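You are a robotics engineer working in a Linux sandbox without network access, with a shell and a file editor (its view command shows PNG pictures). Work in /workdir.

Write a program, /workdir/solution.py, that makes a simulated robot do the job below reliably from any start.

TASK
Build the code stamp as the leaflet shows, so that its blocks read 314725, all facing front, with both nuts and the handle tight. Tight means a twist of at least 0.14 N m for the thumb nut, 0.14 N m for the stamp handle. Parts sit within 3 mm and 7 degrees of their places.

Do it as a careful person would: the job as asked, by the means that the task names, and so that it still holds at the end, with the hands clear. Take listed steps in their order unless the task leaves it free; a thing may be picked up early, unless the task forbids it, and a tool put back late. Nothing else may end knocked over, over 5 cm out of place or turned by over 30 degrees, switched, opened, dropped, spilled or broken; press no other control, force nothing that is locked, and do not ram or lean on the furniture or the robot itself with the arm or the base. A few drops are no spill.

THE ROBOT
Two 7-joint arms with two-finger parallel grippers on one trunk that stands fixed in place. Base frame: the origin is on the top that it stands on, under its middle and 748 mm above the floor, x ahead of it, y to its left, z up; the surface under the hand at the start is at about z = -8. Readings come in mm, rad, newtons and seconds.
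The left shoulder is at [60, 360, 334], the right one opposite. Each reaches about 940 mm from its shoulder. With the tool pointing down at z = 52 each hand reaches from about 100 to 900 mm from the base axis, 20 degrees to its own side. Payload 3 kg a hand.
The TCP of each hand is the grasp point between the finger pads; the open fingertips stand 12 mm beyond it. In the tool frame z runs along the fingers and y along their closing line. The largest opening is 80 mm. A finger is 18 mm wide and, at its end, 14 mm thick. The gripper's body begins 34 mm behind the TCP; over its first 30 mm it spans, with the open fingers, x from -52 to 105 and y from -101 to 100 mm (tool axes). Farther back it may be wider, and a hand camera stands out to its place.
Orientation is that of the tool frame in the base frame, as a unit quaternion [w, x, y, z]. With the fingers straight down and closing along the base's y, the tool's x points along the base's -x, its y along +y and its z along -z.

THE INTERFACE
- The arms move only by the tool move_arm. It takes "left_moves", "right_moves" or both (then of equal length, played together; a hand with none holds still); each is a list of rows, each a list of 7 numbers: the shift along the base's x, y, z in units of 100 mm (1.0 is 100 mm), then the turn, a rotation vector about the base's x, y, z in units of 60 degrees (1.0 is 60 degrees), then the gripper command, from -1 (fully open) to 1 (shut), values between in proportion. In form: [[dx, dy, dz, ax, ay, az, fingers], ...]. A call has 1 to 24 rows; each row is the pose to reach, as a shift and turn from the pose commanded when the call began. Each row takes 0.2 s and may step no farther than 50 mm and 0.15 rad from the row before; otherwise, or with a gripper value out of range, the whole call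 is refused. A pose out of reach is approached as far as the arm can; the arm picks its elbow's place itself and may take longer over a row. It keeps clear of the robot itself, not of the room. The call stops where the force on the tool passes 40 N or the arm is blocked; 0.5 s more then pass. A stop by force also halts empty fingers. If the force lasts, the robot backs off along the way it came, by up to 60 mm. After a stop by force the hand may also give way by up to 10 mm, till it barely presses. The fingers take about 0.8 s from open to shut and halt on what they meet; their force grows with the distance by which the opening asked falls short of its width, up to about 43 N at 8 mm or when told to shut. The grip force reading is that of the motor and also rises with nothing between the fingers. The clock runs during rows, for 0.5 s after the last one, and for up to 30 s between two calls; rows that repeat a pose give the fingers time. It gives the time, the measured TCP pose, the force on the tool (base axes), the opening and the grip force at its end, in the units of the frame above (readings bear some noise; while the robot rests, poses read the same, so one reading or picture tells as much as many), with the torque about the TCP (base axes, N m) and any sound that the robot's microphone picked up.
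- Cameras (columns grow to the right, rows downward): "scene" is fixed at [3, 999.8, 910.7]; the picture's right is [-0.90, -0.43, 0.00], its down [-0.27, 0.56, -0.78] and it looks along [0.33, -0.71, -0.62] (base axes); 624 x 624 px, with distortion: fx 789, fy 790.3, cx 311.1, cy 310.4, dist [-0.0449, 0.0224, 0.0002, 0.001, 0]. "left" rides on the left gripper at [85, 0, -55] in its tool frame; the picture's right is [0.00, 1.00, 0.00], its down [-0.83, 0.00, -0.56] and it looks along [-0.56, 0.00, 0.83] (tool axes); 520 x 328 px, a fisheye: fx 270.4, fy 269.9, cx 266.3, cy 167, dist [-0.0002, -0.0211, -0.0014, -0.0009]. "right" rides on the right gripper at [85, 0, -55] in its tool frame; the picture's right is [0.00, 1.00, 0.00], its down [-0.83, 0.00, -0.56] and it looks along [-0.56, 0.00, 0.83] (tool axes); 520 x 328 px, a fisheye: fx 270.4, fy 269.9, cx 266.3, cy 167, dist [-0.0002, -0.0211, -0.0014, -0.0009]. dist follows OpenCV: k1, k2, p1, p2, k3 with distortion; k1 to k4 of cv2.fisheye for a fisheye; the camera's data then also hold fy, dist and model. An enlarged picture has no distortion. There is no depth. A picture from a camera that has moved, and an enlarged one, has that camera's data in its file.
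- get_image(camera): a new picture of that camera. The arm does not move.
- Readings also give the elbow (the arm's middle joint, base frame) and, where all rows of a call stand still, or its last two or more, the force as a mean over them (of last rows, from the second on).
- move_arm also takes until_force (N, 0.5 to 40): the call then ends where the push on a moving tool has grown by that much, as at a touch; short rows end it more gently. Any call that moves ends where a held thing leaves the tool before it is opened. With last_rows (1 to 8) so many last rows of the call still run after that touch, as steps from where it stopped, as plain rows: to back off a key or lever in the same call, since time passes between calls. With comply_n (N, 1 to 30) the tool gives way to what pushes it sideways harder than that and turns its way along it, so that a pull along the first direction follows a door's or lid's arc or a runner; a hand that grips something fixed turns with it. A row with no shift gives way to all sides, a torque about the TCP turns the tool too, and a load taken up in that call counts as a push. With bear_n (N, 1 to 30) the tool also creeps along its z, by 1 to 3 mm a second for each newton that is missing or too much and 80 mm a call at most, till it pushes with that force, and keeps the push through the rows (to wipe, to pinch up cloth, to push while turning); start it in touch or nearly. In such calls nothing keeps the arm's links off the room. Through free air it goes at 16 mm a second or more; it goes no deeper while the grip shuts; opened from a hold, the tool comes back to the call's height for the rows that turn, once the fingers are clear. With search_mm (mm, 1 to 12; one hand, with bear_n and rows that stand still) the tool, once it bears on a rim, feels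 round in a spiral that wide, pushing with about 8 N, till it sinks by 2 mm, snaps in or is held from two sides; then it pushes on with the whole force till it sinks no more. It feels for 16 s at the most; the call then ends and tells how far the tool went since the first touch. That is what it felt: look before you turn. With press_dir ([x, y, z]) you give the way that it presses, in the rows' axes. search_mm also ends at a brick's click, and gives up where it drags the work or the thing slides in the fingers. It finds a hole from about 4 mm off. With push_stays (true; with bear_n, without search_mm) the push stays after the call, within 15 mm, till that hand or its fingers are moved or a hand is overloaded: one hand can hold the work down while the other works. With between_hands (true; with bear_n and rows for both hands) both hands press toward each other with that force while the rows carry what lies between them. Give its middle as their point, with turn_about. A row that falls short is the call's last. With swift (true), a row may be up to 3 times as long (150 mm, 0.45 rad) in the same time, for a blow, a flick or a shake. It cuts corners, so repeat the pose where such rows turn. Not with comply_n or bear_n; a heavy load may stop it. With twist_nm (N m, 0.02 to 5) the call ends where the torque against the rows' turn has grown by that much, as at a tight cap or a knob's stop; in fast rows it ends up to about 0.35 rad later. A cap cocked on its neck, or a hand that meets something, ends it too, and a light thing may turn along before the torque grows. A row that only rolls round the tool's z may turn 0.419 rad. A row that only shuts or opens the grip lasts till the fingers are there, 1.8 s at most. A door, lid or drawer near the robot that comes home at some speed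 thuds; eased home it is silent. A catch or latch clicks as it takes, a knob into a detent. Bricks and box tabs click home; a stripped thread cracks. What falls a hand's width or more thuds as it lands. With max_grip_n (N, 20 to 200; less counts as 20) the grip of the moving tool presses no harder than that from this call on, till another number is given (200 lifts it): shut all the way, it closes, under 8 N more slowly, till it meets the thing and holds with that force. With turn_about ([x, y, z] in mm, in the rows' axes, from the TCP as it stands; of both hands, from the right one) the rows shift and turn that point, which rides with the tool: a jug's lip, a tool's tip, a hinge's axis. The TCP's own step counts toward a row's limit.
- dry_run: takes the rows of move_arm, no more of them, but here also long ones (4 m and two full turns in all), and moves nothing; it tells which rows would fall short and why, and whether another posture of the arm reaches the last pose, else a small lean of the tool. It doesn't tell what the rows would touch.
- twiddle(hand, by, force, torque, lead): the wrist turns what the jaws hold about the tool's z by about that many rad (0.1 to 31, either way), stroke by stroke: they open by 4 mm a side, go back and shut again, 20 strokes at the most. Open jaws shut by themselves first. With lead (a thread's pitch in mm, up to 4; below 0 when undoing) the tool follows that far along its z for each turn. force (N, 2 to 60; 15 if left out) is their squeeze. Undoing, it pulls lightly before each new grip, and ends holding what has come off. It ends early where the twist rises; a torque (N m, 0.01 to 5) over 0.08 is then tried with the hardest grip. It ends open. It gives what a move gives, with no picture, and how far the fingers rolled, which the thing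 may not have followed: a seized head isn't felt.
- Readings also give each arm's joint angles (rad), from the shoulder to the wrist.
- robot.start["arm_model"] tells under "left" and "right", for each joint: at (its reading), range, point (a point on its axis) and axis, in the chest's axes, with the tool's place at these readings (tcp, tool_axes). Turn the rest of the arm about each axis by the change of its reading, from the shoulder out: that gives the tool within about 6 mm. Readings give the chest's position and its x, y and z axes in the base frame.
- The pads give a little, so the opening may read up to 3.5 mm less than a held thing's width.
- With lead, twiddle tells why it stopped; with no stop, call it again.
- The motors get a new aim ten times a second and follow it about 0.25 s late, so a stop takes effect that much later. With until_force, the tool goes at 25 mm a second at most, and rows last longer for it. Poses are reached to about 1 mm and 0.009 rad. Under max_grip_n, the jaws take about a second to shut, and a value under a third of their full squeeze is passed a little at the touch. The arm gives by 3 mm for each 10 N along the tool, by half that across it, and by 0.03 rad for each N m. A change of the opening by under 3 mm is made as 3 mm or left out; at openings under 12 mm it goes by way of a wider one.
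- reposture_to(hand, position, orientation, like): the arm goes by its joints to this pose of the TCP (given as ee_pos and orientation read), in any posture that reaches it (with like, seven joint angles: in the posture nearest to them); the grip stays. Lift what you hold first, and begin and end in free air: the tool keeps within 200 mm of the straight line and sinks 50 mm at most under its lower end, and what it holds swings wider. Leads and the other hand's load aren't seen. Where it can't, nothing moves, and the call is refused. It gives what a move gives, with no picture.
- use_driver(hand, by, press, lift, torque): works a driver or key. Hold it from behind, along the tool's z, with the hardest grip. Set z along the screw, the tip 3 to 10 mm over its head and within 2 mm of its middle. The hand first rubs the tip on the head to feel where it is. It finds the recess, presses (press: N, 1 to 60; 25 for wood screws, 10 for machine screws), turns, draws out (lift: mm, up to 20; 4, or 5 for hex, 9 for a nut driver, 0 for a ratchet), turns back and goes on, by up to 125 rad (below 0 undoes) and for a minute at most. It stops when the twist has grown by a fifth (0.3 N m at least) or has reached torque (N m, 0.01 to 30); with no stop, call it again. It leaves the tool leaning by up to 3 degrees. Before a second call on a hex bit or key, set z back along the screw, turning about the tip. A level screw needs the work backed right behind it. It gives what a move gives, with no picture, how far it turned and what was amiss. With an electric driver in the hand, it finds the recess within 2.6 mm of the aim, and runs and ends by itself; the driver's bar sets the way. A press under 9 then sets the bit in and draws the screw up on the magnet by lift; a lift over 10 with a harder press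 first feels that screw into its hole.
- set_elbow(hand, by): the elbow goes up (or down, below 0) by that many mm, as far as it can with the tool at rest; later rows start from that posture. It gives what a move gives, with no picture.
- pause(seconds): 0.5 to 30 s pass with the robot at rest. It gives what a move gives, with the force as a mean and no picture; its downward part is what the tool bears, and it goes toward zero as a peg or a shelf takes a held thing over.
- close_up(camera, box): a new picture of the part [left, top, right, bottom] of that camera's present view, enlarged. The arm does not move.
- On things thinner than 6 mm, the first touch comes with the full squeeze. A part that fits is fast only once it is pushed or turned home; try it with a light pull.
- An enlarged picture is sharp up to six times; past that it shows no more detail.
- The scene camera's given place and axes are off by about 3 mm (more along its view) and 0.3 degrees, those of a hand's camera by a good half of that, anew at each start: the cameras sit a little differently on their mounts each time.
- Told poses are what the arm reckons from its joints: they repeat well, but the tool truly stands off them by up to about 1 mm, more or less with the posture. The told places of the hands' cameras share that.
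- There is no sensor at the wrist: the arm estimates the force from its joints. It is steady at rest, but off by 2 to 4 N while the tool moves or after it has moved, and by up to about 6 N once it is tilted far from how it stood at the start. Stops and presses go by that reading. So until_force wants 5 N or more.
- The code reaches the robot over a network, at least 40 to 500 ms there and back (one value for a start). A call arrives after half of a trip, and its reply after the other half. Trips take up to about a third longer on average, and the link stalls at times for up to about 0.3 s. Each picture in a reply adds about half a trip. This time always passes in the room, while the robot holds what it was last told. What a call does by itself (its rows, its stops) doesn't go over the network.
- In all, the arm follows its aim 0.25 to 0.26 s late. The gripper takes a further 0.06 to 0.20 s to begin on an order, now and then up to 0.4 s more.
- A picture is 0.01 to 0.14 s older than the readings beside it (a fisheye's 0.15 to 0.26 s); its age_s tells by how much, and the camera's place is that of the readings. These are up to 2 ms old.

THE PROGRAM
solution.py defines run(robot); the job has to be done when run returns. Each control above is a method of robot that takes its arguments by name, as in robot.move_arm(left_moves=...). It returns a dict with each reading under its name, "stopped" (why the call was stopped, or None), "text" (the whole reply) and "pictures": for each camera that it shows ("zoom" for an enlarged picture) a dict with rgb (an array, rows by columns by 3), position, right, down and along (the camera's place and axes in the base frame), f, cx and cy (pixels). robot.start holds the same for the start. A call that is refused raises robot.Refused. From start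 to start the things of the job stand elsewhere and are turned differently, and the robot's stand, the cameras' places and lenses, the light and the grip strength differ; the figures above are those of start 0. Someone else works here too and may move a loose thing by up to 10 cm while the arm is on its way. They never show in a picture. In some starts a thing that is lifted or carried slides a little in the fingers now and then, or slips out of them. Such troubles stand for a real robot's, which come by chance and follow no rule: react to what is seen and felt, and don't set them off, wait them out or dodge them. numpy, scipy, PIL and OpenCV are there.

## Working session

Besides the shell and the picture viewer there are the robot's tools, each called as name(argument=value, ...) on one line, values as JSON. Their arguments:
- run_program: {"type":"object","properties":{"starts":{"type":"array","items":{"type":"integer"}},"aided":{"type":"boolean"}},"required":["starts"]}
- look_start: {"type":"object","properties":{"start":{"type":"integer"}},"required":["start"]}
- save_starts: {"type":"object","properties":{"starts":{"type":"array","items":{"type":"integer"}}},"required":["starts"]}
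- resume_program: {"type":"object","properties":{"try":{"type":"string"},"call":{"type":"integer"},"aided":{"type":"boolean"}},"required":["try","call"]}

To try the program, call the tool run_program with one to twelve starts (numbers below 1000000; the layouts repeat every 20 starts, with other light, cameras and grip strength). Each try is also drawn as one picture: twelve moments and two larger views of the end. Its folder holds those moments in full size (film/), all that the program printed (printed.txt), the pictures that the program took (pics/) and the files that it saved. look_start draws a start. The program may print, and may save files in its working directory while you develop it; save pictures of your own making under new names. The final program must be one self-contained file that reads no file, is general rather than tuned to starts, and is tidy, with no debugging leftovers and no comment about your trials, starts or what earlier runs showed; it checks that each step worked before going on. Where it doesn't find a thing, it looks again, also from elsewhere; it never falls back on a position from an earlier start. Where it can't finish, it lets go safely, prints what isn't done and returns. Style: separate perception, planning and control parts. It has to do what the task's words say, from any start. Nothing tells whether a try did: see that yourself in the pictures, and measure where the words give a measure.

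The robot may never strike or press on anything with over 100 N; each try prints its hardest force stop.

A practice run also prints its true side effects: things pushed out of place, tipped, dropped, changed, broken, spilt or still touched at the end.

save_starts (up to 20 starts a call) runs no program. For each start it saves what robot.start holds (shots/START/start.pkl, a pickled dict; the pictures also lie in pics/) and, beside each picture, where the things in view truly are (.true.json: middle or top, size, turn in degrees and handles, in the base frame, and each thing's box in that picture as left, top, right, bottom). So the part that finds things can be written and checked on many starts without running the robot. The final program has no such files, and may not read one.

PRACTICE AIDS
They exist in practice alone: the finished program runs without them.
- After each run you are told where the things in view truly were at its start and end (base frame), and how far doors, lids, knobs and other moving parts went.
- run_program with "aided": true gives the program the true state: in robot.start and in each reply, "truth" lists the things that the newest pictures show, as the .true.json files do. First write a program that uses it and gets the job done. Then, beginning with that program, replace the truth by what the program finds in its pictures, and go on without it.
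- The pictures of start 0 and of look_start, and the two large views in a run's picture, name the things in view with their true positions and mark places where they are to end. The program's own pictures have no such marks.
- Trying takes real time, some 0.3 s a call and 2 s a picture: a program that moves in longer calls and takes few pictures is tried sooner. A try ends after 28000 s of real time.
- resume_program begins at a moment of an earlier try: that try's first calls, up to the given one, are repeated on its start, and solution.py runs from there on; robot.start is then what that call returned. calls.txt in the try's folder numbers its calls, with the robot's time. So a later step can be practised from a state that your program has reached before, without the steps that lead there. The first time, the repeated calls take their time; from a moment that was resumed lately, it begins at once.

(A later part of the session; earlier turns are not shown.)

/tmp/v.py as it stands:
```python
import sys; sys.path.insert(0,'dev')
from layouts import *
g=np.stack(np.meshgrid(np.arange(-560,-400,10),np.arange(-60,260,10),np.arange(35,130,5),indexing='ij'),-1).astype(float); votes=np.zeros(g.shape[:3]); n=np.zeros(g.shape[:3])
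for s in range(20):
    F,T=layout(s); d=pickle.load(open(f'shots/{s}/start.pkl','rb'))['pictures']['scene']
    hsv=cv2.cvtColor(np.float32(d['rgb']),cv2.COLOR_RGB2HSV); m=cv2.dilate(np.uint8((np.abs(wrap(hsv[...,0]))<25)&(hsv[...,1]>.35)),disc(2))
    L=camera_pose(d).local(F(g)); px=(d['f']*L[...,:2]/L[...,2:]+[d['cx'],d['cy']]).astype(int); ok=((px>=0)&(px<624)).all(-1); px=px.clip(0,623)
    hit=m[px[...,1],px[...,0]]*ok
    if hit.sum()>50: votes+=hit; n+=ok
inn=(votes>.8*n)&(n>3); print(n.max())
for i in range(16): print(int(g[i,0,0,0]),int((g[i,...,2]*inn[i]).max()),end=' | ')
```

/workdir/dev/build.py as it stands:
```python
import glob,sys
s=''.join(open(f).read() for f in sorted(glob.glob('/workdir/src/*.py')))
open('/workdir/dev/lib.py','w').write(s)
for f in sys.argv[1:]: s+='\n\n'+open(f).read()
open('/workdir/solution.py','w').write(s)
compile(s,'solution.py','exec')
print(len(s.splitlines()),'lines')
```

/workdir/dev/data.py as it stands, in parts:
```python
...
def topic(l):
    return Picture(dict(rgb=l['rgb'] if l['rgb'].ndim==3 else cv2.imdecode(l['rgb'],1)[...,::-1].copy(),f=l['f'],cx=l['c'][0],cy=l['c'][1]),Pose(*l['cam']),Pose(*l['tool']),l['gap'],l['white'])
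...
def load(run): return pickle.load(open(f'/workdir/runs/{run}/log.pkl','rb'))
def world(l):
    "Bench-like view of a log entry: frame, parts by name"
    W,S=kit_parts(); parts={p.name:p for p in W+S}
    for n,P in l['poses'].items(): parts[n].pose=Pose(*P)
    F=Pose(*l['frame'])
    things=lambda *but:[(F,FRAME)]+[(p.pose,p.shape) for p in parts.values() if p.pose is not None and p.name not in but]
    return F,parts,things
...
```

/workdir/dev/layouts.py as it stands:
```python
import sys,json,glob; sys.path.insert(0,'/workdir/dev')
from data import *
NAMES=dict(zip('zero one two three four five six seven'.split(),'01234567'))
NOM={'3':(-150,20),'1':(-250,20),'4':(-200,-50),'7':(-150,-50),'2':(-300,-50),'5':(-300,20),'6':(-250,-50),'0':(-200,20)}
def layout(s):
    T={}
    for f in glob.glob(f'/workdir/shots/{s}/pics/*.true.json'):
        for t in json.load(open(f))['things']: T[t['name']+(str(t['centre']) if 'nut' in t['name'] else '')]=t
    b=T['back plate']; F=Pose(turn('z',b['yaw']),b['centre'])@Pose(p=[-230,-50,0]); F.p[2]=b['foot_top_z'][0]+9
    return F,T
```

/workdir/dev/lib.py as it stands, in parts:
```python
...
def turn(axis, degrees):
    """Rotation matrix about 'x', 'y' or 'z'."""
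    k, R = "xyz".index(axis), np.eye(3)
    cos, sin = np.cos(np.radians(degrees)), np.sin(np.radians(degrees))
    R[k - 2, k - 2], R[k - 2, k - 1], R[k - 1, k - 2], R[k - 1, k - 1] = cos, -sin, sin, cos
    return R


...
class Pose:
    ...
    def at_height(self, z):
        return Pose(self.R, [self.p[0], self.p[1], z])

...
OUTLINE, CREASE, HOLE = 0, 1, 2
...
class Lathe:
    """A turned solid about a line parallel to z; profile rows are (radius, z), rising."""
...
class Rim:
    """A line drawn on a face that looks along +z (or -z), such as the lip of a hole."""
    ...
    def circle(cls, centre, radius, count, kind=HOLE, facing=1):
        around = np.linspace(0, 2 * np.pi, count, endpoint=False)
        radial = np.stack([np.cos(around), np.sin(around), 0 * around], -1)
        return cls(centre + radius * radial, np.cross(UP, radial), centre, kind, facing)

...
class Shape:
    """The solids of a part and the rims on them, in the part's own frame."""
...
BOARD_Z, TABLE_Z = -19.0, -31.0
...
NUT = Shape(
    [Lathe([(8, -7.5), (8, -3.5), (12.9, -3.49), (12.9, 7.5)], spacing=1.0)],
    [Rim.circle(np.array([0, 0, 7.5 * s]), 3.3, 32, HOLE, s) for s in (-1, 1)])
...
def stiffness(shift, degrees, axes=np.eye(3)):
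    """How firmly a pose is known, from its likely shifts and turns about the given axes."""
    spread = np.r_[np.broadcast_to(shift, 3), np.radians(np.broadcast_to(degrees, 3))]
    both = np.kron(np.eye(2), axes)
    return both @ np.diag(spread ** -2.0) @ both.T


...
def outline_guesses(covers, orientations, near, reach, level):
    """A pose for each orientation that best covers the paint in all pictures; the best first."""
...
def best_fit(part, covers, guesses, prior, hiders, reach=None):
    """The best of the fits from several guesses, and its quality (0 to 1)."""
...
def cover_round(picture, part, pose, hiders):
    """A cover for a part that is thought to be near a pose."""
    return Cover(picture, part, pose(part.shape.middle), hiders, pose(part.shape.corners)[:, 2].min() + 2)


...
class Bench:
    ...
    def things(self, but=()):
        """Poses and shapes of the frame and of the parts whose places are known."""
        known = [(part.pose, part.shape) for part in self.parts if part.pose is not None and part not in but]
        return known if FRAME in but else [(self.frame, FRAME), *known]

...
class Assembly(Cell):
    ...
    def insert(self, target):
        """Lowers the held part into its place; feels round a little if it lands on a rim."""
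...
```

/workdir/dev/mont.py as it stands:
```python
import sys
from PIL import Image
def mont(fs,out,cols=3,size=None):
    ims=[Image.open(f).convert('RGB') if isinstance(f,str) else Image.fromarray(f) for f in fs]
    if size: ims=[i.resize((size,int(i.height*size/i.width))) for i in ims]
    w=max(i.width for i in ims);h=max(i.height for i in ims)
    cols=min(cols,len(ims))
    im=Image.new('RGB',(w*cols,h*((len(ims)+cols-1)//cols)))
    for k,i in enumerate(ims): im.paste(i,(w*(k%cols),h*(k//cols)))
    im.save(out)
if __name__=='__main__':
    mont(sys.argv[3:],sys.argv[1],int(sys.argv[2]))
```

```bash
cd /workdir && cat dev/trace.py dev/stress.py dev/ov.py dev/data.py dev/ed.py dev/v.py; ls runs | tail -32; nproc
```

```text
# dev shim: logs pictures and calls, checkpoints for resume
import pickle,time,sys,functools,os,traceback
np.set_printoptions(suppress=True,linewidth=200)
LOG=[]; CALLS=[0]; TRACE=open('trace.txt','w'); JOB=[None]
def say(*a):
    print(f"[{CALLS[0]}|{JOB[0].arms[0].link.reading['clock']:.0f}s]",*a,file=TRACE); TRACE.flush()
def show(P,rel=True):
    if rel and JOB[0].bench: P=JOB[0].bench.frame.inverse()@P
    return f"{P.p.round(1)}{Rotation.from_matrix(P.R).as_euler('xyz',degrees=True).round(1)}"
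_call=Link.call
def call(self,control,**k):
    CALLS[0]+=1
    r=_call(self,control,**k)
    if control=='twiddle' or (control=='move_arm' and r['stopped'] and 'as was asked' not in r['stopped']) or 'twist_nm' in k:
        say(control,round(k.get('by',0),1),str(r['stopped'])[:85],[l for l in r['text'].split('\n') if not l.startswith(('left_','right_','chest','clock','stopped'))][:4] if control=='twiddle' else '',show(JOB[0].arm.pose) if JOB[0].arm else '',JOB[0].arm and JOB[0].arm.gap)
    if control=='dry_run' and 'fall short' in r['text']: say('  dry',r['text'][28:200].split(';')[0].split('(',1)[-1].replace('the arm ',''))
    odd={a:b for a,b in r.items() if 'times; it has' not in a and 'joints allow' not in a and not a.startswith(('left_','right_','chest','clock','stopped','text','pictures','truth','fingers rolled','strokes'))}
    if odd and control!='dry_run' and str(sorted(odd)) not in SEEN or 'sound' in str(odd) or 'heard' in str(odd): say('ODD',control,str(odd)[:300]); SEEN.add(str(sorted(odd)))
    if control=='close_up' and TRUTH and r.get('truth'): say('TRUTH',[(t['name'][-6:],t['centre'],t['yaw']) for t in (r['truth']['things'] if isinstance(r['truth'],dict) and 'things' in r['truth'] else r['truth']) if any(w in t['name'] for w in TRUTH)])
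    return r
Link.call=call
_look=Arm.look
def look(self,points):
    p=_look(self,points); j=JOB[0]; b=j.bench
    fr=sys._getframe(1)
    while fr and 'part' not in fr.f_locals: fr=fr.f_back
    LOG.append(dict(part=fr and fr.f_locals['part'].name,fitted=b and [q.name for q in b.fitted],tag=sys._getframe(2).f_code.co_name if sys._getframe(1).f_code.co_name=='view' else sys._getframe(1).f_code.co_name,call=CALLS[0],side=self.side,rgb=cv2.imencode('.jpg',p.rgb[...,::-1],[cv2.IMWRITE_JPEG_QUALITY,98,cv2.IMWRITE_JPEG_SAMPLING_FACTOR,cv2.IMWRITE_JPEG_SAMPLING_FACTOR_444])[1],f=p.f,c=p.centre,cam=(p.camera.R,p.camera.p),tool=(p.tool.R,p.tool.p),gap=p.gap,white=p.white,
        frame=b and (b.frame.R,b.frame.p),poses=b and {q.name:(q.pose.R,q.pose.p) for q in b.parts if q.pose is not None},load=j.load and (j.load[0].name,j.load[1].tool.R,j.load[1].tool.p)))
    return p
Arm.look=look
def wrapf(name,fmt):
    f=globals()[name]
    def g(*a,**k):
        t=time.process_time(); r=f(*a,**k); say(f'  {name}#{len(LOG)-1}',fmt(a,r),f'{time.process_time()-t:.1f}s'); return r
    globals()[name]=g
wrapf('measure',lambda a,r:f"{a[0].name} {show(r[0])} q{r[1]:.2f}")
wrapf('remeasure',lambda a,r:f"{show(r[0])} d{(r[0].p-a[2].p).round(1)} q{r[1]:.2f}")
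wrapf('measure_held',lambda a,r:f"d{show(a[2].inverse()@r[0],0)} q{r[1]:.2f} gap{a[1].gap}")
def wrapm(cls,name,fmt):
    f=getattr(cls,name)
    def g(self,*a,**k):
        t=time.process_time(); F=JOB[0].bench and JOB[0].bench.frame; r=f(self,*a,**k); say(f' {name}',fmt(self,a,r,F),f'{time.process_time()-t:.1f}s'); return r
    setattr(cls,name,g)
wrapm(Cell,'calibrate',lambda s,a,r,F:f"{s.arm.side} {show(s.bench.frame,0)} mount{(s.arm.mount.R@s.arm.correction.p).round(2)}")
wrapm(Cell,'survey',lambda s,a,r,F:f"#{len(LOG)-1} {np.round(a[:2])} "+' '.join(f"{p.name[-5:]}{s.bench.frame.local(p.middle).round().astype(int)}t{p.pose.tilt:.0f}" for p in s.bench.loose if p.pose is not None and s.bench.within(tile_at(*a[:2]),p,p.pose)).replace('ock ',''))
wrapm(Assembly,'plan',lambda s,a,r,F:r and f"{s.arm.side} j{s.arm.read('joint angles')[[0,2]].round(1)} final={r.final} cost{r.cost:.1f} w{r.grip.width}+{r.grip.play:.0f} pick{np.round(split_axes((a[0].pose@r.grip.tool).R)[0])},{np.degrees(split_axes((a[0].pose@r.grip.tool).R)[1]).round()} place{np.round(split_axes((r.target@r.grip.tool).R)[0])},{np.degrees(split_axes((r.target@r.grip.tool).R)[1]).round()} target{show(r.target)}")
wrapm(Assembly,'measure_seat',lambda s,a,r,F:f"#{len(LOG)-1} {show(F.inverse()@s.bench.frame,0)}")
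wrapm(Arm,'feel',lambda s,a,r,F:f"short {r:.1f} {(s.pose.p-a[0].p).round(1)} F{s.force} gap{s.gap} gf{s.read('finger_force')}")
_untwist=Arm.untwist
def untwist(s):
    q=s.read('joint angles')[:3]; _untwist(s); say(' untwist',s.side,q.round(1),s.read('joint angles').round(1))
Arm.untwist=untwist
wrapf('measure_thread',lambda a,r:f"q{r[1]:.2f}")
wrapf('measure_stamp',lambda a,r:f"{show(r[0])} q{r[1]:.2f}")
_read=read_block
def read_block(*a):
    r=_read(*a)
    if r[2]<.8: say('   read',r[0],r[1],round(float(r[2]),2))
    return r
_recover=Assembly.recover
def recover(self,*a):
    say('SETBACK',sys.exc_info()[1] if sys.exc_info()[0] is Setback else traceback.format_exc().replace('\n','|')[-600:]); NSET[0]+=1
    if NSET[0]>MAXSET: raise SystemExit
    return _recover(self,*a)
Assembly.recover=recover
P2=lambda P:None if P is None else (P.R,P.p)
U2=lambda t:None if t is None else Pose(*t)
def state(j):
    b=j.bench; ix=b.parts.index
    return dict(call=CALLS[0],frame=P2(b.frame),fitted={ix(p):h for p,h in b.fitted.items()},tight=[ix(p) for p in j.tight],sight=[(q,ix(p),P2(P)) for q,p,P in b.sightings],arm=j.arms.index(j.arm),
        arms=[dict(mount=P2(a.mount),correction=P2(a.correction),aim=P2(a.aim),white=a.white,offset=a.offset,opening=a.opening,aim_checks=a.aim_checks) for a in j.arms])
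STATES={}
_persist=Assembly.persist; STEP=[0]; SKIP=[0]
def persist(self,step,*parts):
    if not parts: return _persist(self,step) if STEP[0]+1!=SKIP[0] and STEP[0]>=SKIP[0] else None
    part=parts[0]
    STEP[0]+=1
    if STEP[0]<SKIP[0]: return
    STATES[round(self.arm.link.reading['clock'],1)]=dict(state(self),step=STEP[0]); say('=====',STEP[0],step.__name__,part.name)
    pickle.dump(STATES,open('states.pkl','wb'))
    if STEP[0]==STOP: raise SystemExit
    return _persist(self,step,*parts)
Assembly.persist=persist
wrapf('measure_on_axis',lambda a,r:f"{show(r[0])} q{r[1]:.2f}")
_init=Assembly.__init__
def init(self,robot):
    JOB[0]=self
    if robot.start['clock']>0:
        sts=pickle.load(open(RESUME+'/states.pkl','rb')); k=min(sts,key=lambda t:abs(t-robot.start['clock'])); S=sts[k]
        assert abs(k-robot.start['clock'])<5,(k,robot.start['clock'])
        st=dict(robot.start); st['pictures']=LENS; st['arm_model']={n:{'point':[[60,y,0]],'range':[[-3.64774,2.07694]]*7} for n,y in (('left',360),('right',-360))}
        st.update({a:b for a,b in robot.pause(seconds=.5).items() if a!='pictures'}); robot.start=st; CALLS[0]=S['call']+1
        _init(self,robot); SKIP[0]=S.get('step',len(S['fitted'])+1)
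        b=self.bench=Bench(U2(S['frame']))
        self.tight={b.parts[i] for i in S['tight']}
        b.fitted={b.parts[i]:h for i,h in S['fitted'].items()}; b.sightings=[(q,b.parts[i],U2(P)) for q,i,P in S['sight']]; b.settle()
        self.arm=self.arms[S['arm']]
        for a,d in zip(self.arms,S['arms']):
            for n,v in d.items(): setattr(a,n,U2(v) if isinstance(v,tuple) else v)
        self.prepare=lambda:True
    else:
        _init(self,robot); pickle.dump(robot.start['pictures'],open('lens.pkl','wb'))
Assembly.__init__=init
_build=Assembly.build
def build(self):
    try: _build(self)
    except Exception: say('END',traceback.format_exc()); raise
Assembly.build=build
_run=run
def run(robot):
    global LENS
    if robot.start['clock']>0:
        LENS=pickle.load(open(RESUME+'/lens.pkl','rb')); pickle.dump(LENS,open('lens.pkl','wb'))
    try: _run(robot)
    except SystemExit: print('dev stop')
    except Exception: say(traceback.format_exc()); raise
    finally: pickle.dump(LOG,open('log.pkl','wb'))
SEEN=set(); TRUTH=(); RESUME=None; STOP=None; MAXSET=8; NSET=[0]
# dev shim (after trace.py): lets parts fall on the way; measures undo torque at the end
DROPS=None; RNG=None; UNDO=True; NDROP=(3,.6,1,.7)
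_pick=Assembly.pick
def pick(self,part,grip):
    global DROPS,RNG
    _pick(self,part,grip); b=self.bench; arm=self.arm
    if DROPS is None:
        RNG=np.random.default_rng(int(abs(b.frame.p.sum())*1e4)); W=b.wanted
        DROPS=[W[i] for i in RNG.choice(6,NDROP[0],replace=False)]+[W[6]]*int(RNG.random()<NDROP[1])+[W[RNG.integers(7,9)]]*int(RNG.random()<NDROP[2])+[W[9]]*int(RNG.random()<NDROP[3])
    if part not in DROPS: return
    DROPS.remove(part); h=b.frame.local(arm.aim.p); t=self.terrain()
    for _ in range(40):
        xy=h+(part.place.p+[0,30,0]-h)*RNG.uniform()+RNG.normal(0,30,3)
        if not -95<xy[1]<130 or min(np.linalg.norm(xy[:2]-q) for q in ((-200,20),(-250,-50)))<40: continue
        lean=RNG.choice([-1,1])*RNG.uniform(20,50) if RNG.random()<.7 and part.kind is not PLATES else 0
        P=clear_of(b.frame,Pose(turn('z',RNG.normal(0,25))@arm.aim.R@turn('y',lean),b.frame(xy)),self.load_points())
        if strain(arm,P)<9 and (path:=self.way(P,t)):
            arm.move(*path,step=25); say('DROP',part.name,xy.round(),round(lean)); arm.set_opening(grip.width+20); arm.link.call('pause',seconds=1.)
            raise Setback('dev drop')
Assembly.pick=pick
_build2=Assembly.build
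def build2(self):
    _build2(self)
    if not UNDO: return
    for part in self.bench.wanted[:6:-1]:
        try: self.regrip(part)
        except Setback as e: say('UNDO',part.name,e); self.shunned=None; self.back_off(); continue
        arm=self.arm; op=arm.opening; arm.set_opening(0); arm.link.call('pause',seconds=.5); out=[arm.read('ft_torque')[2]]
        for k in range(7):
            arm.follow([arm.aim@Pose(turn('z',-1.5))]); out.append(arm.read('ft_torque')[2])
        say('UNDO',part.name,np.round(out,2),'gf',arm.read('finger_force'))
        arm.turn_against(FINAL_TORQUE); arm.set_opening(op)
        arm.follow([arm.aim@Pose(turn('z',-1.5))]); a=arm.read('ft_torque')[2]; arm.follow([arm.aim@Pose(turn('z',-1.5))]); say('UNDO free',a,arm.read('ft_torque')[2]); self.back_off()
Assembly.build=build2
# usage: ov.py out.png run:idx,idx : overlays of the part's pose (from next log entry) on logged pictures
import sys; sys.path.insert(0,'dev')
from data import *
ims=[]
for a in sys.argv[2:]:
    run,ix=a.split(':'); L=load(run)
    for i in eval('['+ix+']'):
        F,parts,things=world(L[i]); p=parts[L[i]['part']]; pics=[topic(L[i-1]),topic(L[i])]
        P,q=measure(p,pics,p.pose,F([0,0,BOARD_Z])[2],things(p.name))
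        for pc in pics:
            sh=cover_round(pc,p,P,things(p.name)).share(P)
            im=cv2.resize(overlay(pc,p.shape,P,p.paint,things(p.name),130/np.median(pc.grey))[60:460,60:460],(400,400)); cv2.putText(im,f"{run[9:]}#{i} q{q:.2f} share{sh:.2f}",(4,16),0,.55,(255,255,0),1); ims.append(im)
while len(ims)%4 and len(ims)>4: ims.append(ims[0]*0)
cv2.imwrite(sys.argv[1],np.vstack([np.hstack(ims[k:k+4]) for k in range(0,len(ims),4)])[...,::-1])
import pickle,sys,numpy as np
sys.path.insert(0,'/workdir/dev')
from lib import *
from mont import mont
def topic(l):
    return Picture(dict(rgb=l['rgb'] if l['rgb'].ndim==3 else cv2.imdecode(l['rgb'],1)[...,::-1].copy(),f=l['f'],cx=l['c'][0],cy=l['c'][1]),Pose(*l['cam']),Pose(*l['tool']),l['gap'],l['white'])
def loadlog(path):
    log,tr,F=pickle.load(open(path,'rb'))
    return log,tr,Pose(*F)
np.set_printoptions(suppress=True,linewidth=160)
def overlay(p,sh,P,paint,hid=(),gain=2):
    pts,ac,found,clear,_=find_edges(p,sh,P,paint,.5,hid); px=p.project(P(pts)); im=np.uint8(np.clip(p.colour*gain,0,255))
    tol=1.3*max(.25*p.scale_at(P.p),1)
    for a,b,c in zip(px,found,clear):
        cv2.circle(im,tuple(np.int32(a*4)),6,(0,255,0) if c>0 and np.linalg.norm(a-b)<tol else (255,0,255) if c>0 else (255,0,0),-1,cv2.LINE_AA,2)
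    return im
def show(P): return f"{P.p.round(2)} {Rotation.from_matrix(P.R).as_euler('xyz',degrees=True).round(2)}"
def fitshape(make,d,groups,spans=(1.5,1,.7,.5,.5,.5),sig=.5):
    "groups: [pose, pictures, paint, prior, hiders]"
    from scipy.spatial import cKDTree
    d=dict(d); keys=list(d)
    for span in spans:
        sh=make(d); sh2=[make({**d,k:d[k]+.01}) for k in keys]; J=[];r=[];W=[];tol=[]; n=6*len(groups)
        for gi,(P,pics,paint,prior,hid) in enumerate(groups):
            for p in pics:
                X,ac,found,clear,_=find_edges(p,sh,P,paint,span,hid)
                res=lambda P,X:((p.project(P(X))-found)*ac).sum(1)
                r0=res(P,X); j=np.zeros((len(X),n+len(keys)))
                for k in range(6): j[:,6*gi+k]=(res(P.nudged(np.eye(6)[k]*1e-4),X)-r0)/1e-4
                for k,s2 in enumerate(sh2):
                    X2=s2.edges(P.local(p.camera.p))[0]; dist,ix=cKDTree(X2).query(X); j[:,n+k]=np.where(dist<.1,(res(P,X2[ix])-r0)/.01,0)
                J.append(j);r.append(r0);W.append(clear);tol.append(np.full(len(X),max(.5*span*p.scale_at(P.p),1)))
        J=np.vstack(J);r,W,tol=map(np.concatenate,(r,W,tol)); x=np.zeros(J.shape[1]); pr=np.eye(len(x))/sig**2
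        for gi,g in enumerate(groups): pr[6*gi:6*gi+6,6*gi:6*gi+6]=g[3]*10
        for _ in range(8):
            w=W/(1+((r+J@x)/tol)**2)**2; x=-np.linalg.solve(J.T@(J*w[:,None])+pr,J.T@(w*r))
        for gi,g in enumerate(groups): g[0]=g[0].nudged(x[6*gi:6*gi+6])
        for k,key in enumerate(keys): d[key]+=x[n+k]
    print({k:round(float(v),2) for k,v in d.items()},'med',np.median(np.abs(r[W>0])).round(2))
    return d
def load(run): return pickle.load(open(f'/workdir/runs/{run}/log.pkl','rb'))
def world(l):
    "Bench-like view of a log entry: frame, parts by name"
    W,S=kit_parts(); parts={p.name:p for p in W+S}
    for n,P in l['poses'].items(): parts[n].pose=Pose(*P)
    F=Pose(*l['frame'])
    things=lambda *but:[(F,FRAME)]+[(p.pose,p.shape) for p in parts.values() if p.pose is not None and p.name not in but]
    return F,parts,things
def bright(p,gain=None):
    g=gain or 130/np.median(p.grey); return np.uint8(np.clip(p.colour*g,0,255))
def sub(f,a,b):
    s=open(f).read(); assert s.count(a)==1,(f,a,s.count(a)); open(f,'w').write(s.replace(a,b))
def between(f,a,b,new):
    "replace from marker a up to (not including) marker b"
    s=open(f).read(); assert s.count(a)==1,(f,a,s.count(a)); i=s.index(a); j=s.index(b,i+1) if b else len(s); open(f,'w').write(s[:i]+new+s[j:])
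H,G,M,P,L,C,J=['/workdir/src/'+n+'.py' for n in '00_header 10_geometry 20_models 30_perception 40_planning 50_control 60_job'.split()]
T='/workdir/dev/trace.py'
# usage: v.py out.png run:idx,idx ... : montage of logged pictures
import sys; sys.path.insert(0,'dev')
from data import *
ims=[]
for a in sys.argv[2:]:
    run,ix=a.split(':'); L=load(run)
    for i in eval('['+ix+']'):
        im=cv2.resize(bright(topic(L[i])),(400,400),interpolation=cv2.INTER_AREA); cv2.putText(im,f"{run[9:]}#{i}",(4,16),0,.55,(255,255,0),1); ims.append(im)
while len(ims)%4 and len(ims)>4: ims.append(ims[0]*0)
cv2.imwrite(sys.argv[1],np.vstack([np.hstack(ims[k:k+4]) for k in range(0,len(ims),4)])[...,::-1])
035_start62
035_start65
035_start67
035_start68
035_start69
035_start70
035_start71
035_start76
035_start77
035_start79
036_start69
039_start69
040_start81
040_start82
040_start83
040_start86
040_start87
040_start89
040_start90
040_start91
040_start95
040_start97
041_start100
041_start104
041_start105
041_start108
041_start112
041_start113
041_start114
041_start116
041_start118
041_start119
2
```

```bash
cd /workdir && cat dev/mc.py; ls runs/041_start112 | head -20
```

```text
import sys,time,os; os.environ['OPENBLAS_NUM_THREADS']='1'; sys.path.insert(0,'dev')
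from layouts import *
cv2.setNumThreads(1)
class A: 
    def __init__(s,side): s.sense=-1 if side=='left' else 1; s.shoulder=np.array([60,-360*s.sense,334.]); s.side=side
def bench(s):
    F,T=layout(s); b=Bench(F); P={p.name:p for p in b.parts}
    for d,uv in NOM.items(): b.pin(P['block '+d],F@Pose(p=[*uv,-3]))
    b.pin(P['back plate'],F@Pose(p=[230,50,-1])); b.pin(P['left thumb nut'],F@Pose(p=[160,-42,-11.5])); b.pin(P['right thumb nut'],F@Pose(p=[220,-42,-11.5])); b.pin(P['handle'],F@Pose(p=[295,-42,-19]))
    return b
def cell(s):
    c=Assembly.__new__(Assembly); c.arms=[A('left'),A('right')]; c.arm=c.arms[1]; c.bench=bench(s); c.shunned=None; return c
def solve(c,p):
    out=[]; c.shunned=None; fails=0
    for _ in range(7):
        c.arm=arm=c.arm_for(p.middle,p); t=c.terrain([p])
        for tac,m in TACTICS:
            tr=list(tac(arm,t,p,m))
            if tr: break
        if not tr:
            out.append(arm.side[0]+':none'); c.shunned=arm; fails+=1
            if fails>1: return False,out
            continue
        c.shunned=None; fails=0
        r=min(tr,key=lambda t:t.cost); out.append(f"{arm.side[0]}:{tac.__name__[0].upper()}{m}w{r.grip.width}l{180-(p.pose@r.grip.tool).tilt:.0f}/{180-(r.target@r.grip.tool).tilt:.0f}c{r.cost:.0f}")
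        if r.final: return True,out
        T=r.target; ups=[unit(u)*[s,s,1] for u in p.kind.rests for s in (1,-1)]
        if p.kind.pitch: T=tidied(p.kind,T)
        u=max(ups,key=lambda u:T.R[2]@u); R=swing(T.R@u,UP)@T.R; mid=T(p.shape.middle); mid[2]=c.bench.level+resting_height(p.shape,R)
        c.bench.pin(p,Pose(R,mid-R@p.shape.middle))
    return False,out
def home(s):
    c=cell(s); o=[]
    for p in c.bench.wanted:
        ok,out=solve(c,p); c.bench.fix(p,c.bench.goal(p))
        o.append((p.digit or p.name[0].upper())+(out[0][0] if len(out)==1 and 'F6' in out[0] and 'l0/0' in out[0] else '='+','.join(out)+'!!!'*(not ok)))
    return f"{s} "+' '.join(o)
def rand(seed):
    rng=np.random.default_rng(seed); s=rng.integers(20); c=cell(s); b=c.bench; k=rng.integers(10); p=b.wanted[k]
    for q in b.wanted[:k]: b.fix(q,b.goal(q))
    t=c.terrain([p]); h=b.frame.local(p.middle); face=rng.integers(len(p.kind.rests)); mode=rng.integers(2)
    for _ in range(3000):
        R=turn('z',rng.uniform(0,360) if p.kind is not PLATES else b.frame.yaw+rng.normal(0,20))@swing(unit(p.kind.rests[face]),UP)
        xy=h+turn('z',rng.uniform(0,360))@[rng.uniform(20,100),0,0] if mode else h+(p.place.p+[0,45,0]-h)*rng.uniform()+rng.normal(0,25,3)
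        xy[2]=BOARD_Z+resting_height(p.shape,R)-12*(xy[1]<-120 or abs(xy[0])>390)
        P=Pose(R,b.frame(xy)-R@p.shape.middle)
        pts=np.vstack([p.shape.corners]+[so.surface(4.) for so in p.shape.solids if isinstance(so,Box)])
        if t.room(P(pts),1)>-.5: break
    b.pin(p,P); t0=time.time(); ok,out=solve(c,p)
    return ok,f"{seed} L{s} {p.name} f{face} {xy[:2].round()} ax{wrap(heading(R[:,2])-b.frame.yaw):.0f} y{wrap(P.yaw-b.frame.yaw):.0f} {' '.join(out)} {time.time()-t0:.0f}s",len(out),(p.name.split()[0 if p.digit else -1],int(face))
if __name__=='__main__':
    from multiprocessing import Pool
    if len(sys.argv)<2:
        for l in Pool(2).map(home,range(20)): print(l)
    else:
        res=Pool(2).map(rand,eval(sys.argv[1]),1)
        for ok,l,n,_ in res:
            if not ok or n>3 or len(res)<25: print('ok  ' if ok else 'FAIL',l)
        for key in sorted({r[3] for r in res}): rs=[r for r in res if r[3]==key]; print(key,sum(r[0] for r in rs),'/',len(rs),round(np.mean([r[2] for r in rs]),1),end='; ')
calls.txt
film
film.png
lens.pkl
log.pkl
pics
printed.txt
solution.py
states.pkl
trace.txt
```

```bash
cd /workdir && python3 dev/build.py && grep -h "measure#" runs/04[01]_start*/trace.txt | grep nut | awk '{$1="";print}' | sed 's/thumb nut//' | wc -l; grep -H "measure#" runs/04[01]_start*/trace.txt | grep nut | sed 's/runs.//; s/.trace.txt:\S*//; s/thumb nut//; s/  */ /g' | cut -c1-110
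```

```text
2177 lines
65
040_start81 measure#76 left [220. -38.9 -11.2][-0.1 0.1 48. ] q0.95 0.8s
040_start81 measure#87 right [159.7 -39.6 -10.8][-0.1 0.1 38.6] q0.91 0.9s
040_start82 measure#64 left [238.5 -25.9 -11.7][ 0. 0. 83.6] q0.91 0.8s
040_start82 measure#76 right [159. -40.6 -10.7][-0. 0. 27.3] q0.89 0.9s
040_start83 measure#64 left [159.3 -40.8 -10.9][ -0.1 0.1 -39.4] q0.87 1.0s
040_start83 measure#75 right [219.6 -40.6 -11.9][-0. 0.1 -7.5] q0.94 0.8s
040_start86 measure#68 left [206.6 -36.1 -10.9][-0. 0.1 10.3] q0.90 0.8s
040_start86 measure#79 right [160.9 -40. -11.4][ -0.1 0. -43.6] q0.95 0.9s
040_start87 measure#74 left [159.8 -40. -11.6][ -0.1 -0. -100.1] q0.91 1.0s
040_start87 measure#85 right [219.6 -39.2 -11.3][ 0. 0.1 11.8] q0.91 0.8s
040_start89 measure#64 left [159.7 -38.6 -11.7][ -0.2 0. -113.3] q0.89 1.0s
040_start89 measure#75 right [219.9 -37.1 -11.9][ -0.1 -0. -129.8] q0.84 0.8s
040_start90 measure#69 left [159.2 -40.2 -11.2][ 0.1 -0.1 36.8] q0.92 1.0s
040_start90 measure#80 right [219.4 -40.6 -11.3][ 0.1 -0.1 45.2] q0.93 0.8s
040_start91 measure#73 left [159.5 -39.1 -10.7][-0.1 -0.2 99.4] q0.91 1.0s
040_start91 measure#84 right [219.6 -39.1 -10.8][ -0.2 0. 168.2] q0.93 0.8s
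040_start95 measure#64 left [160. -40.5 -11.2][ 0. -0.1 118.6] q0.90 0.9s
040_start95 measure#75 right [220.1 -40.8 -11.4][ 0.1 0. 20. ] q0.95 0.8s
040_start97 measure#64 left [159.6 -40.4 -11.9][ 0. 0.1 102. ] q0.95 1.0s
040_start97 measure#75 right [203.6 -33.9 -11.7][-0.1 0.1 22. ] q0.90 0.7s
041_start100 measure#106 left [220.7 -39.2 -11.6][ -0. -0. 134.3] q0.94 0.7s
041_start100 measure#111 left [-88.5 -13.1 -7.1][ 83.5 0. -90.2] q0.32 3.0s
041_start100 measure#113 left [-82.4 18.1 -16.9][ 96.1 0. -179.4] q0.25 3.3s
041_start100 measure#116 left [-127.8 195.9 -18.7][109.9 0. -81.8] q0.41 2.4s
041_start100 measure#121 left [-128.7 193.1 -17.1][ 70.1 -0. 101.5] q0.75 0.6s
041_start100 measure#124 left [-129.5 194.1 -18.1][ 70.1 -0. 101.9] q0.79 0.6s
041_start100 measure#127 left [-129. 193.6 -17.7][ 69.8 -0. 101.2] q0.72 0.6s
041_start100 measure#130 left [-129.4 193.5 -17.3][ 70.1 -0. 101.7] q0.84 0.6s
041_start100 measure#133 left [-128.9 193.4 -17.6][ 70. -0. 101.5] q0.75 0.6s
041_start100 measure#136 left [-129.4 192.9 -17.1][ 70.3 -0. 102. ] q0.85 0.6s
041_start100 measure#139 left [-128.6 192.9 -16.9][ 70.2 -0. 101.5] q0.75 0.6s
041_start100 measure#142 left [-129.2 193.8 -17.6][ 70.1 -0. 101.8] q0.72 0.5s
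041_start100 measure#145 left [-129. 193.2 -17.6][ 69.8 -0. 101.3] q0.73 0.6s
041_start100 measure#148 left [-129.5 193.3 -17.5][ 70. -0. 101.7] q0.70 0.5s
041_start100 measure#151 left [-128.9 193.6 -18. ][ 69.8 -0. 101.2] q0.73 0.5s
041_start100 measure#154 left [-129.6 193.4 -17.5][ 69.9 -0. 101.7] q0.71 0.5s
041_start100 measure#157 left [-129.1 194.2 -18.4][ 69.7 -0. 101. ] q0.75 0.5s
041_start100 measure#160 left [-129.6 193.5 -17.2][ 70.2 -0. 101.8] q0.83 0.6s
041_start100 measure#163 left [-129.1 193.6 -17.7][ 69.9 -0. 101.2] q0.76 0.5s
041_start105 measure#134 left [159.3 -41.1 -11.1][ 0.1 0.1 -12. ] q0.91 0.9s
041_start105 measure#145 right [219.1 -41.7 -11.2][ -0. 0.2 -76.4] q0.87 0.7s
041_start105 measure#149 right [135.2 -0. -11.6][ -0.2 -0. -170.7] q0.92 1.2s
041_start108 measure#128 left [220. -39.2 -11.6][ 0. -0.1 38.7] q0.96 0.8s
041_start108 measure#140 right [160.1 -39.3 -11.2][ 0.1 0. -56.7] q0.87 0.8s
041_start108 measure#144 right [128. -56.5 -11.4][ -0. 0.1 -167.7] q0.91 1.0s
041_start112 measure#163 left [225.3 -33. -11. ][-0.1 -0.1 91.8] q0.91 0.7s
041_start112 measure#175 right [159.5 -40.3 -11.1][ -0.1 0. 156.2] q0.91 1.0s
041_start112 measure#179 right [ 47.6 102.6 -11.7][176.7 -0.1 84.1] q0.71 1.0s
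041_start112 measure#184 right [ 60.5 75.7 -11.9][177.3 -0.1 90.1] q0.73 1.3s
041_start112 measure#189 right [-301.2 94.7 -15.3][ -0. 0.1 -136.7] q0.74 0.7s
041_start114 measure#117 left [159.7 -39.4 -11.8][ -0. -0. -111.7] q0.83 1.0s
041_start114 measure#128 right [220.4 -39.3 -11.9][ -0. -0. -30.1] q0.87 0.7s
041_start114 measure#132 right [158. -6.5 -11.6][176.3 0. 85. ] q0.78 0.7s
041_start114 measure#137 right [ 59.4 75. -12. ][176.4 0. 120.3] q0.70 1.2s
041_start114 measure#143 right [62.4 77.3 -6.1][ 90.4 -0. -80. ] q0.91 1.2s
041_start114 measure#148 right [ 63.2 77.3 -11.5][ -0. -0. -75.4] q0.89 1.3s
041_start116 measure#121 left [159. -39.9 -11.4][ 0.1 -0. 70.3] q0.87 0.9s
041_start116 measure#125 left [ 27. -69.8 -11.5][ -0.1 0.1 -84.4] q0.77 1.5s
041_start116 measure#136 right [219.4 -40.4 -12.2][ -0.1 -0. -156.6] q0.91 0.7s
041_start118 measure#111 left [219.7 -39.8 -11.5][ 0.3 0. 31.6] q0.90 0.7s
041_start118 measure#124 right [159.8 -39.7 -11.6][ -0.2 -0.2 170.7] q0.92 0.9s
041_start118 measure#128 right [ 83.7 86.3 -11.8][ -0.2 -0.1 -165.7] q0.93 1.1s
041_start119 measure#81 left [159.5 -41.3 -11.3][ -0.1 0. 178.6] q0.92 0.9s
041_start119 measure#92 right [238.4 -24.8 -11.3][ 0. -0.1 52. ] q0.92 0.7s
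041_start119 measure#96 right [116.1 -19.7 -11.6][-0. -0.1 66.4] q0.95 1.2s
```

```bash
cd /workdir && python3 dev/ov.py /tmp/a.png 041_start112:184 040_start90:14,42 041_start100:41
```

```text
(no output)
```

View /tmp/a.png

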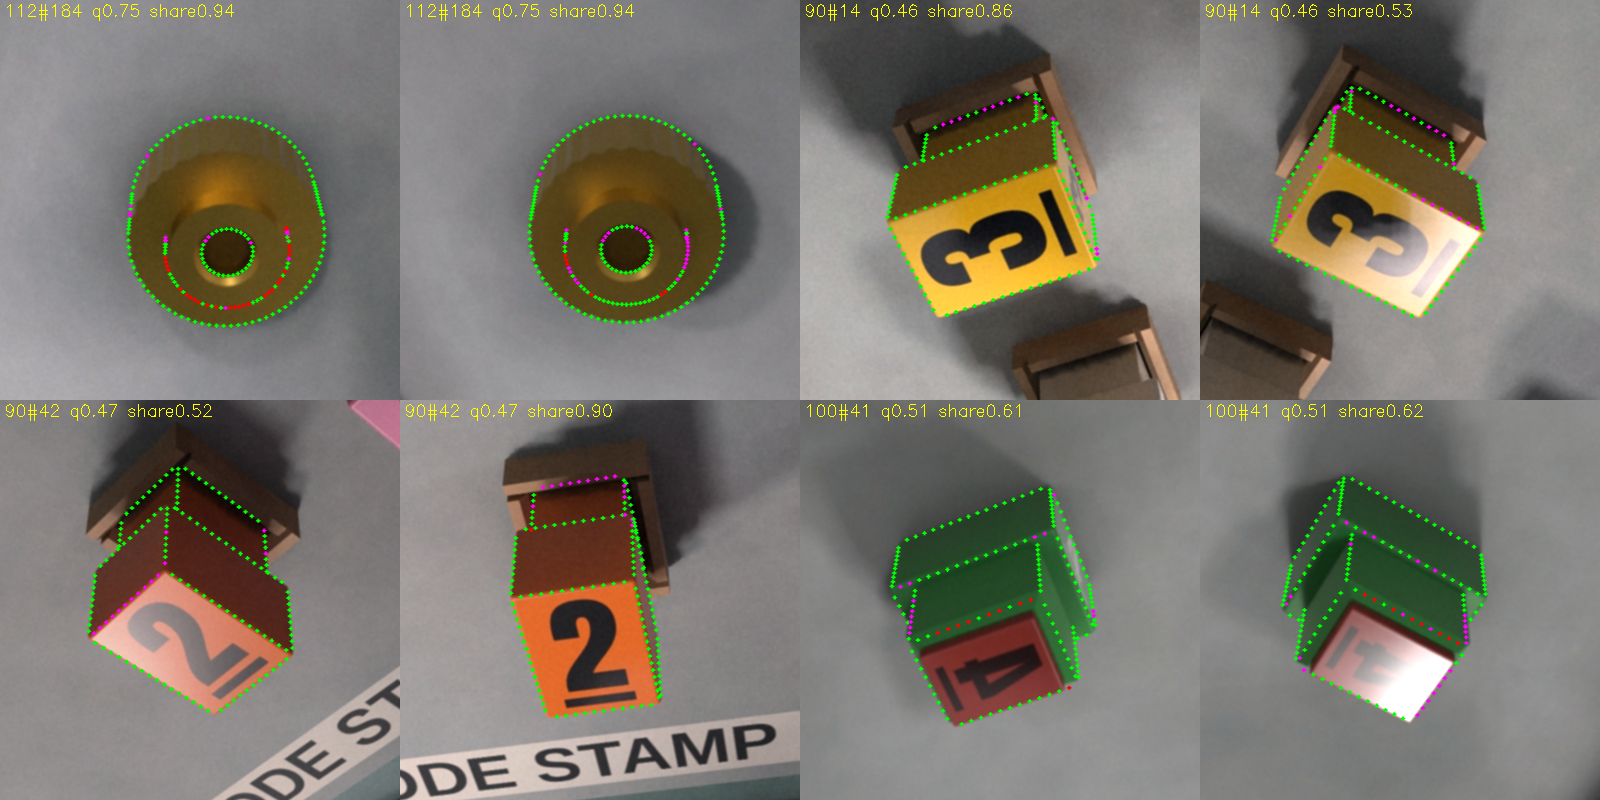

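```bash
cd /workdir && cat > dev/nutflip.py <<'E'
import sys,os,re,glob; os.environ['OPENBLAS_NUM_THREADS']='1'; sys.path.insert(0,'dev')
from data import *
import lib
cv2.setNumThreads(1)
FLIP={('041_start112',179),('041_start112',184),('041_start112',189),('041_start114',132),('041_start114',137)}
def cases():
    out=[]
    for f in sorted(glob.glob('runs/04[01]_start*/trace.txt')):
        run=f.split('/')[1]; L=None
        for l in open(f):
            m=re.search(r' measure#(\d+) \w+ thumb nut \[.*\]\[\s*(\S+)',l)
            if m and not 20<abs(float(m[2]))<160:
                L=L or load(run); i=int(m[1]); out.append((run,i,L[i-1],L[i]))
    return out
if not os.path.exists('/tmp/nutcases.pkl'): pickle.dump(cases(),open('/tmp/nutcases.pkl','wb'))
CS=pickle.load(open('/tmp/nutcases.pkl','rb'))
C=lambda z,r,n,k,f:Rim.circle(np.array([0,0,z]),r,n,k,f)
body=lambda:[Lathe([(7.5,-7.5),(7.5,-3.5),(12.9,-3.49),(12.9,7.5)],spacing=1.0)]
V={'old':NUT,
 'a':Shape(body(),[C(7.5,3.3,32,HOLE,1),C(-6.7,3.3,32,HOLE,-1)]),
 'b':Shape(body(),[C(7.5,3.3,32,HOLE,1),C(-7.5,4.2,32,CREASE,-1)]),
 'c':Shape(body(),[C(7.5,3.3,32,HOLE,1),C(-7.5,4.2,32,CREASE,-1),C(7.5,12.9,60,CREASE,1),C(-3.5,12.9,60,CREASE,-1)]),
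 'd':Shape(body(),[C(7.5,3.3,32,HOLE,1),C(-7.5,4.2,32,CREASE,-1),C(-7.5,7.5,32,CREASE,-1)]),
}
def one(c):
    run,i,a,b=c; F,parts,things=world(b); p=parts[b['part']]; pics=[topic(a),topic(b)]; level=F([0,0,BOARD_Z])[2]; o=[]
    for n,sh in V.items():
        p.kind=replace(p.kind,shape=sh); hid=things(p.name)
        covers=[cover_round(pc,p,p.pose,hid) for pc in pics]; r=[]
        for R in (np.eye(3),turn('x',180)):
            g=outline_guesses(covers,[R],p.middle,22,level)[0]
            P,q=best_fit(p,covers,[g,g.at_height(level+7.5)],stiffness(3,8),hid); r.append((q,P.p[2]-level-7.5,min(P.tilt,180-P.tilt)))
        if (run,i) in FLIP: r=r[::-1]
        o.append(np.ravel(r))
    return np.array(o)
if __name__=='__main__':
    from multiprocessing import Pool
    R=np.array(Pool(2).map(one,CS)); fl=np.array([(c[0],c[1]) in FLIP for c in CS])
    for k,n in enumerate(V):
        u=R[~fl,k]; print(n,'upright q',np.percentile(u[:,0],[0,10,50]).round(2),'margin',np.percentile(u[:,0]-u[:,3],[0,10,50]).round(2),'z',np.percentile(u[:,1],[0,100]).round(1),'wrong z',np.percentile(u[:,4],[0,50,100]).round(1))
        print(R[fl,k].round(2))
E
time python3 dev/nutflip.py
```

```text
old upright q [0.76 0.86 0.91] margin [0.14 0.19 0.28] z [-0.5  1. ] wrong z [3.4 4.  4.7]
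[[ 0.73 -0.37  3.06  0.7  -4.04  2.9 ]
 [ 0.74 -0.56  2.61  0.7  -4.29  3.87]
 [ 0.64  0.22  1.8   0.74 -3.6   0.77]
 [ 0.79 -0.05  3.71  0.72 -3.75  6.46]
 [ 0.69 -0.48  3.55  0.66 -3.92  1.36]]
a upright q [0.76 0.86 0.91] margin [0.16 0.18 0.27] z [-0.5  1. ] wrong z [3.3 4.  4.6]
[[ 0.76 -0.15  1.39  0.7  -4.04  2.9 ]
 [ 0.78 -0.36  0.79  0.7  -4.29  3.87]
 [ 0.83  0.48  0.08  0.74 -3.6   0.77]
 [ 0.84  0.06  1.74  0.72 -3.75  6.46]
 [ 0.73 -0.29  2.6   0.66 -3.92  1.36]]
b upright q [0.76 0.86 0.91] margin [0.12 0.15 0.24] z [-0.5  1. ] wrong z [3.4 4.1 4.7]
[[ 0.79 -0.1   0.64  0.7  -4.04  2.9 ]
 [ 0.81 -0.29  0.59  0.7  -4.29  3.87]
 [ 0.85  0.49  0.18  0.74 -3.6   0.77]
 [ 0.85  0.12  0.3   0.72 -3.75  6.46]
 [ 0.75 -0.28  2.37  0.66 -3.92  1.36]]
c upright q [0.73 0.87 0.91] margin [0.08 0.1  0.2 ] z [-0.5  0.9] wrong z [3.4 4.1 4.7]
[[ 0.81 -0.1   0.8   0.75 -4.15  1.  ]
 [ 0.82 -0.31  0.74  0.78 -4.36  1.03]
 [ 0.86  0.51  0.26  0.76 -3.6   0.61]
 [ 0.85  0.09  0.54  0.76 -3.98  0.65]
 [ 0.76 -0.29  2.41  0.69 -4.31  3.05]]
d upright q [0.76 0.86 0.91] margin [0.14 0.16 0.29] z [-0.5  1. ] wrong z [3.4 4.1 4.7]
[[ 0.78 -0.06  0.54  0.7  -4.04  2.9 ]
 [ 0.8  -0.26  0.52  0.7  -4.29  3.87]
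 [ 0.84  0.53  0.18  0.74 -3.6   0.77]
 [ 0.85  0.16  0.19  0.72 -3.75  6.46]
 [ 0.76 -0.3   2.45  0.66 -3.92  1.36]]
real	1m31.393s
user	2m54.013s
sys	0m0.477s
```

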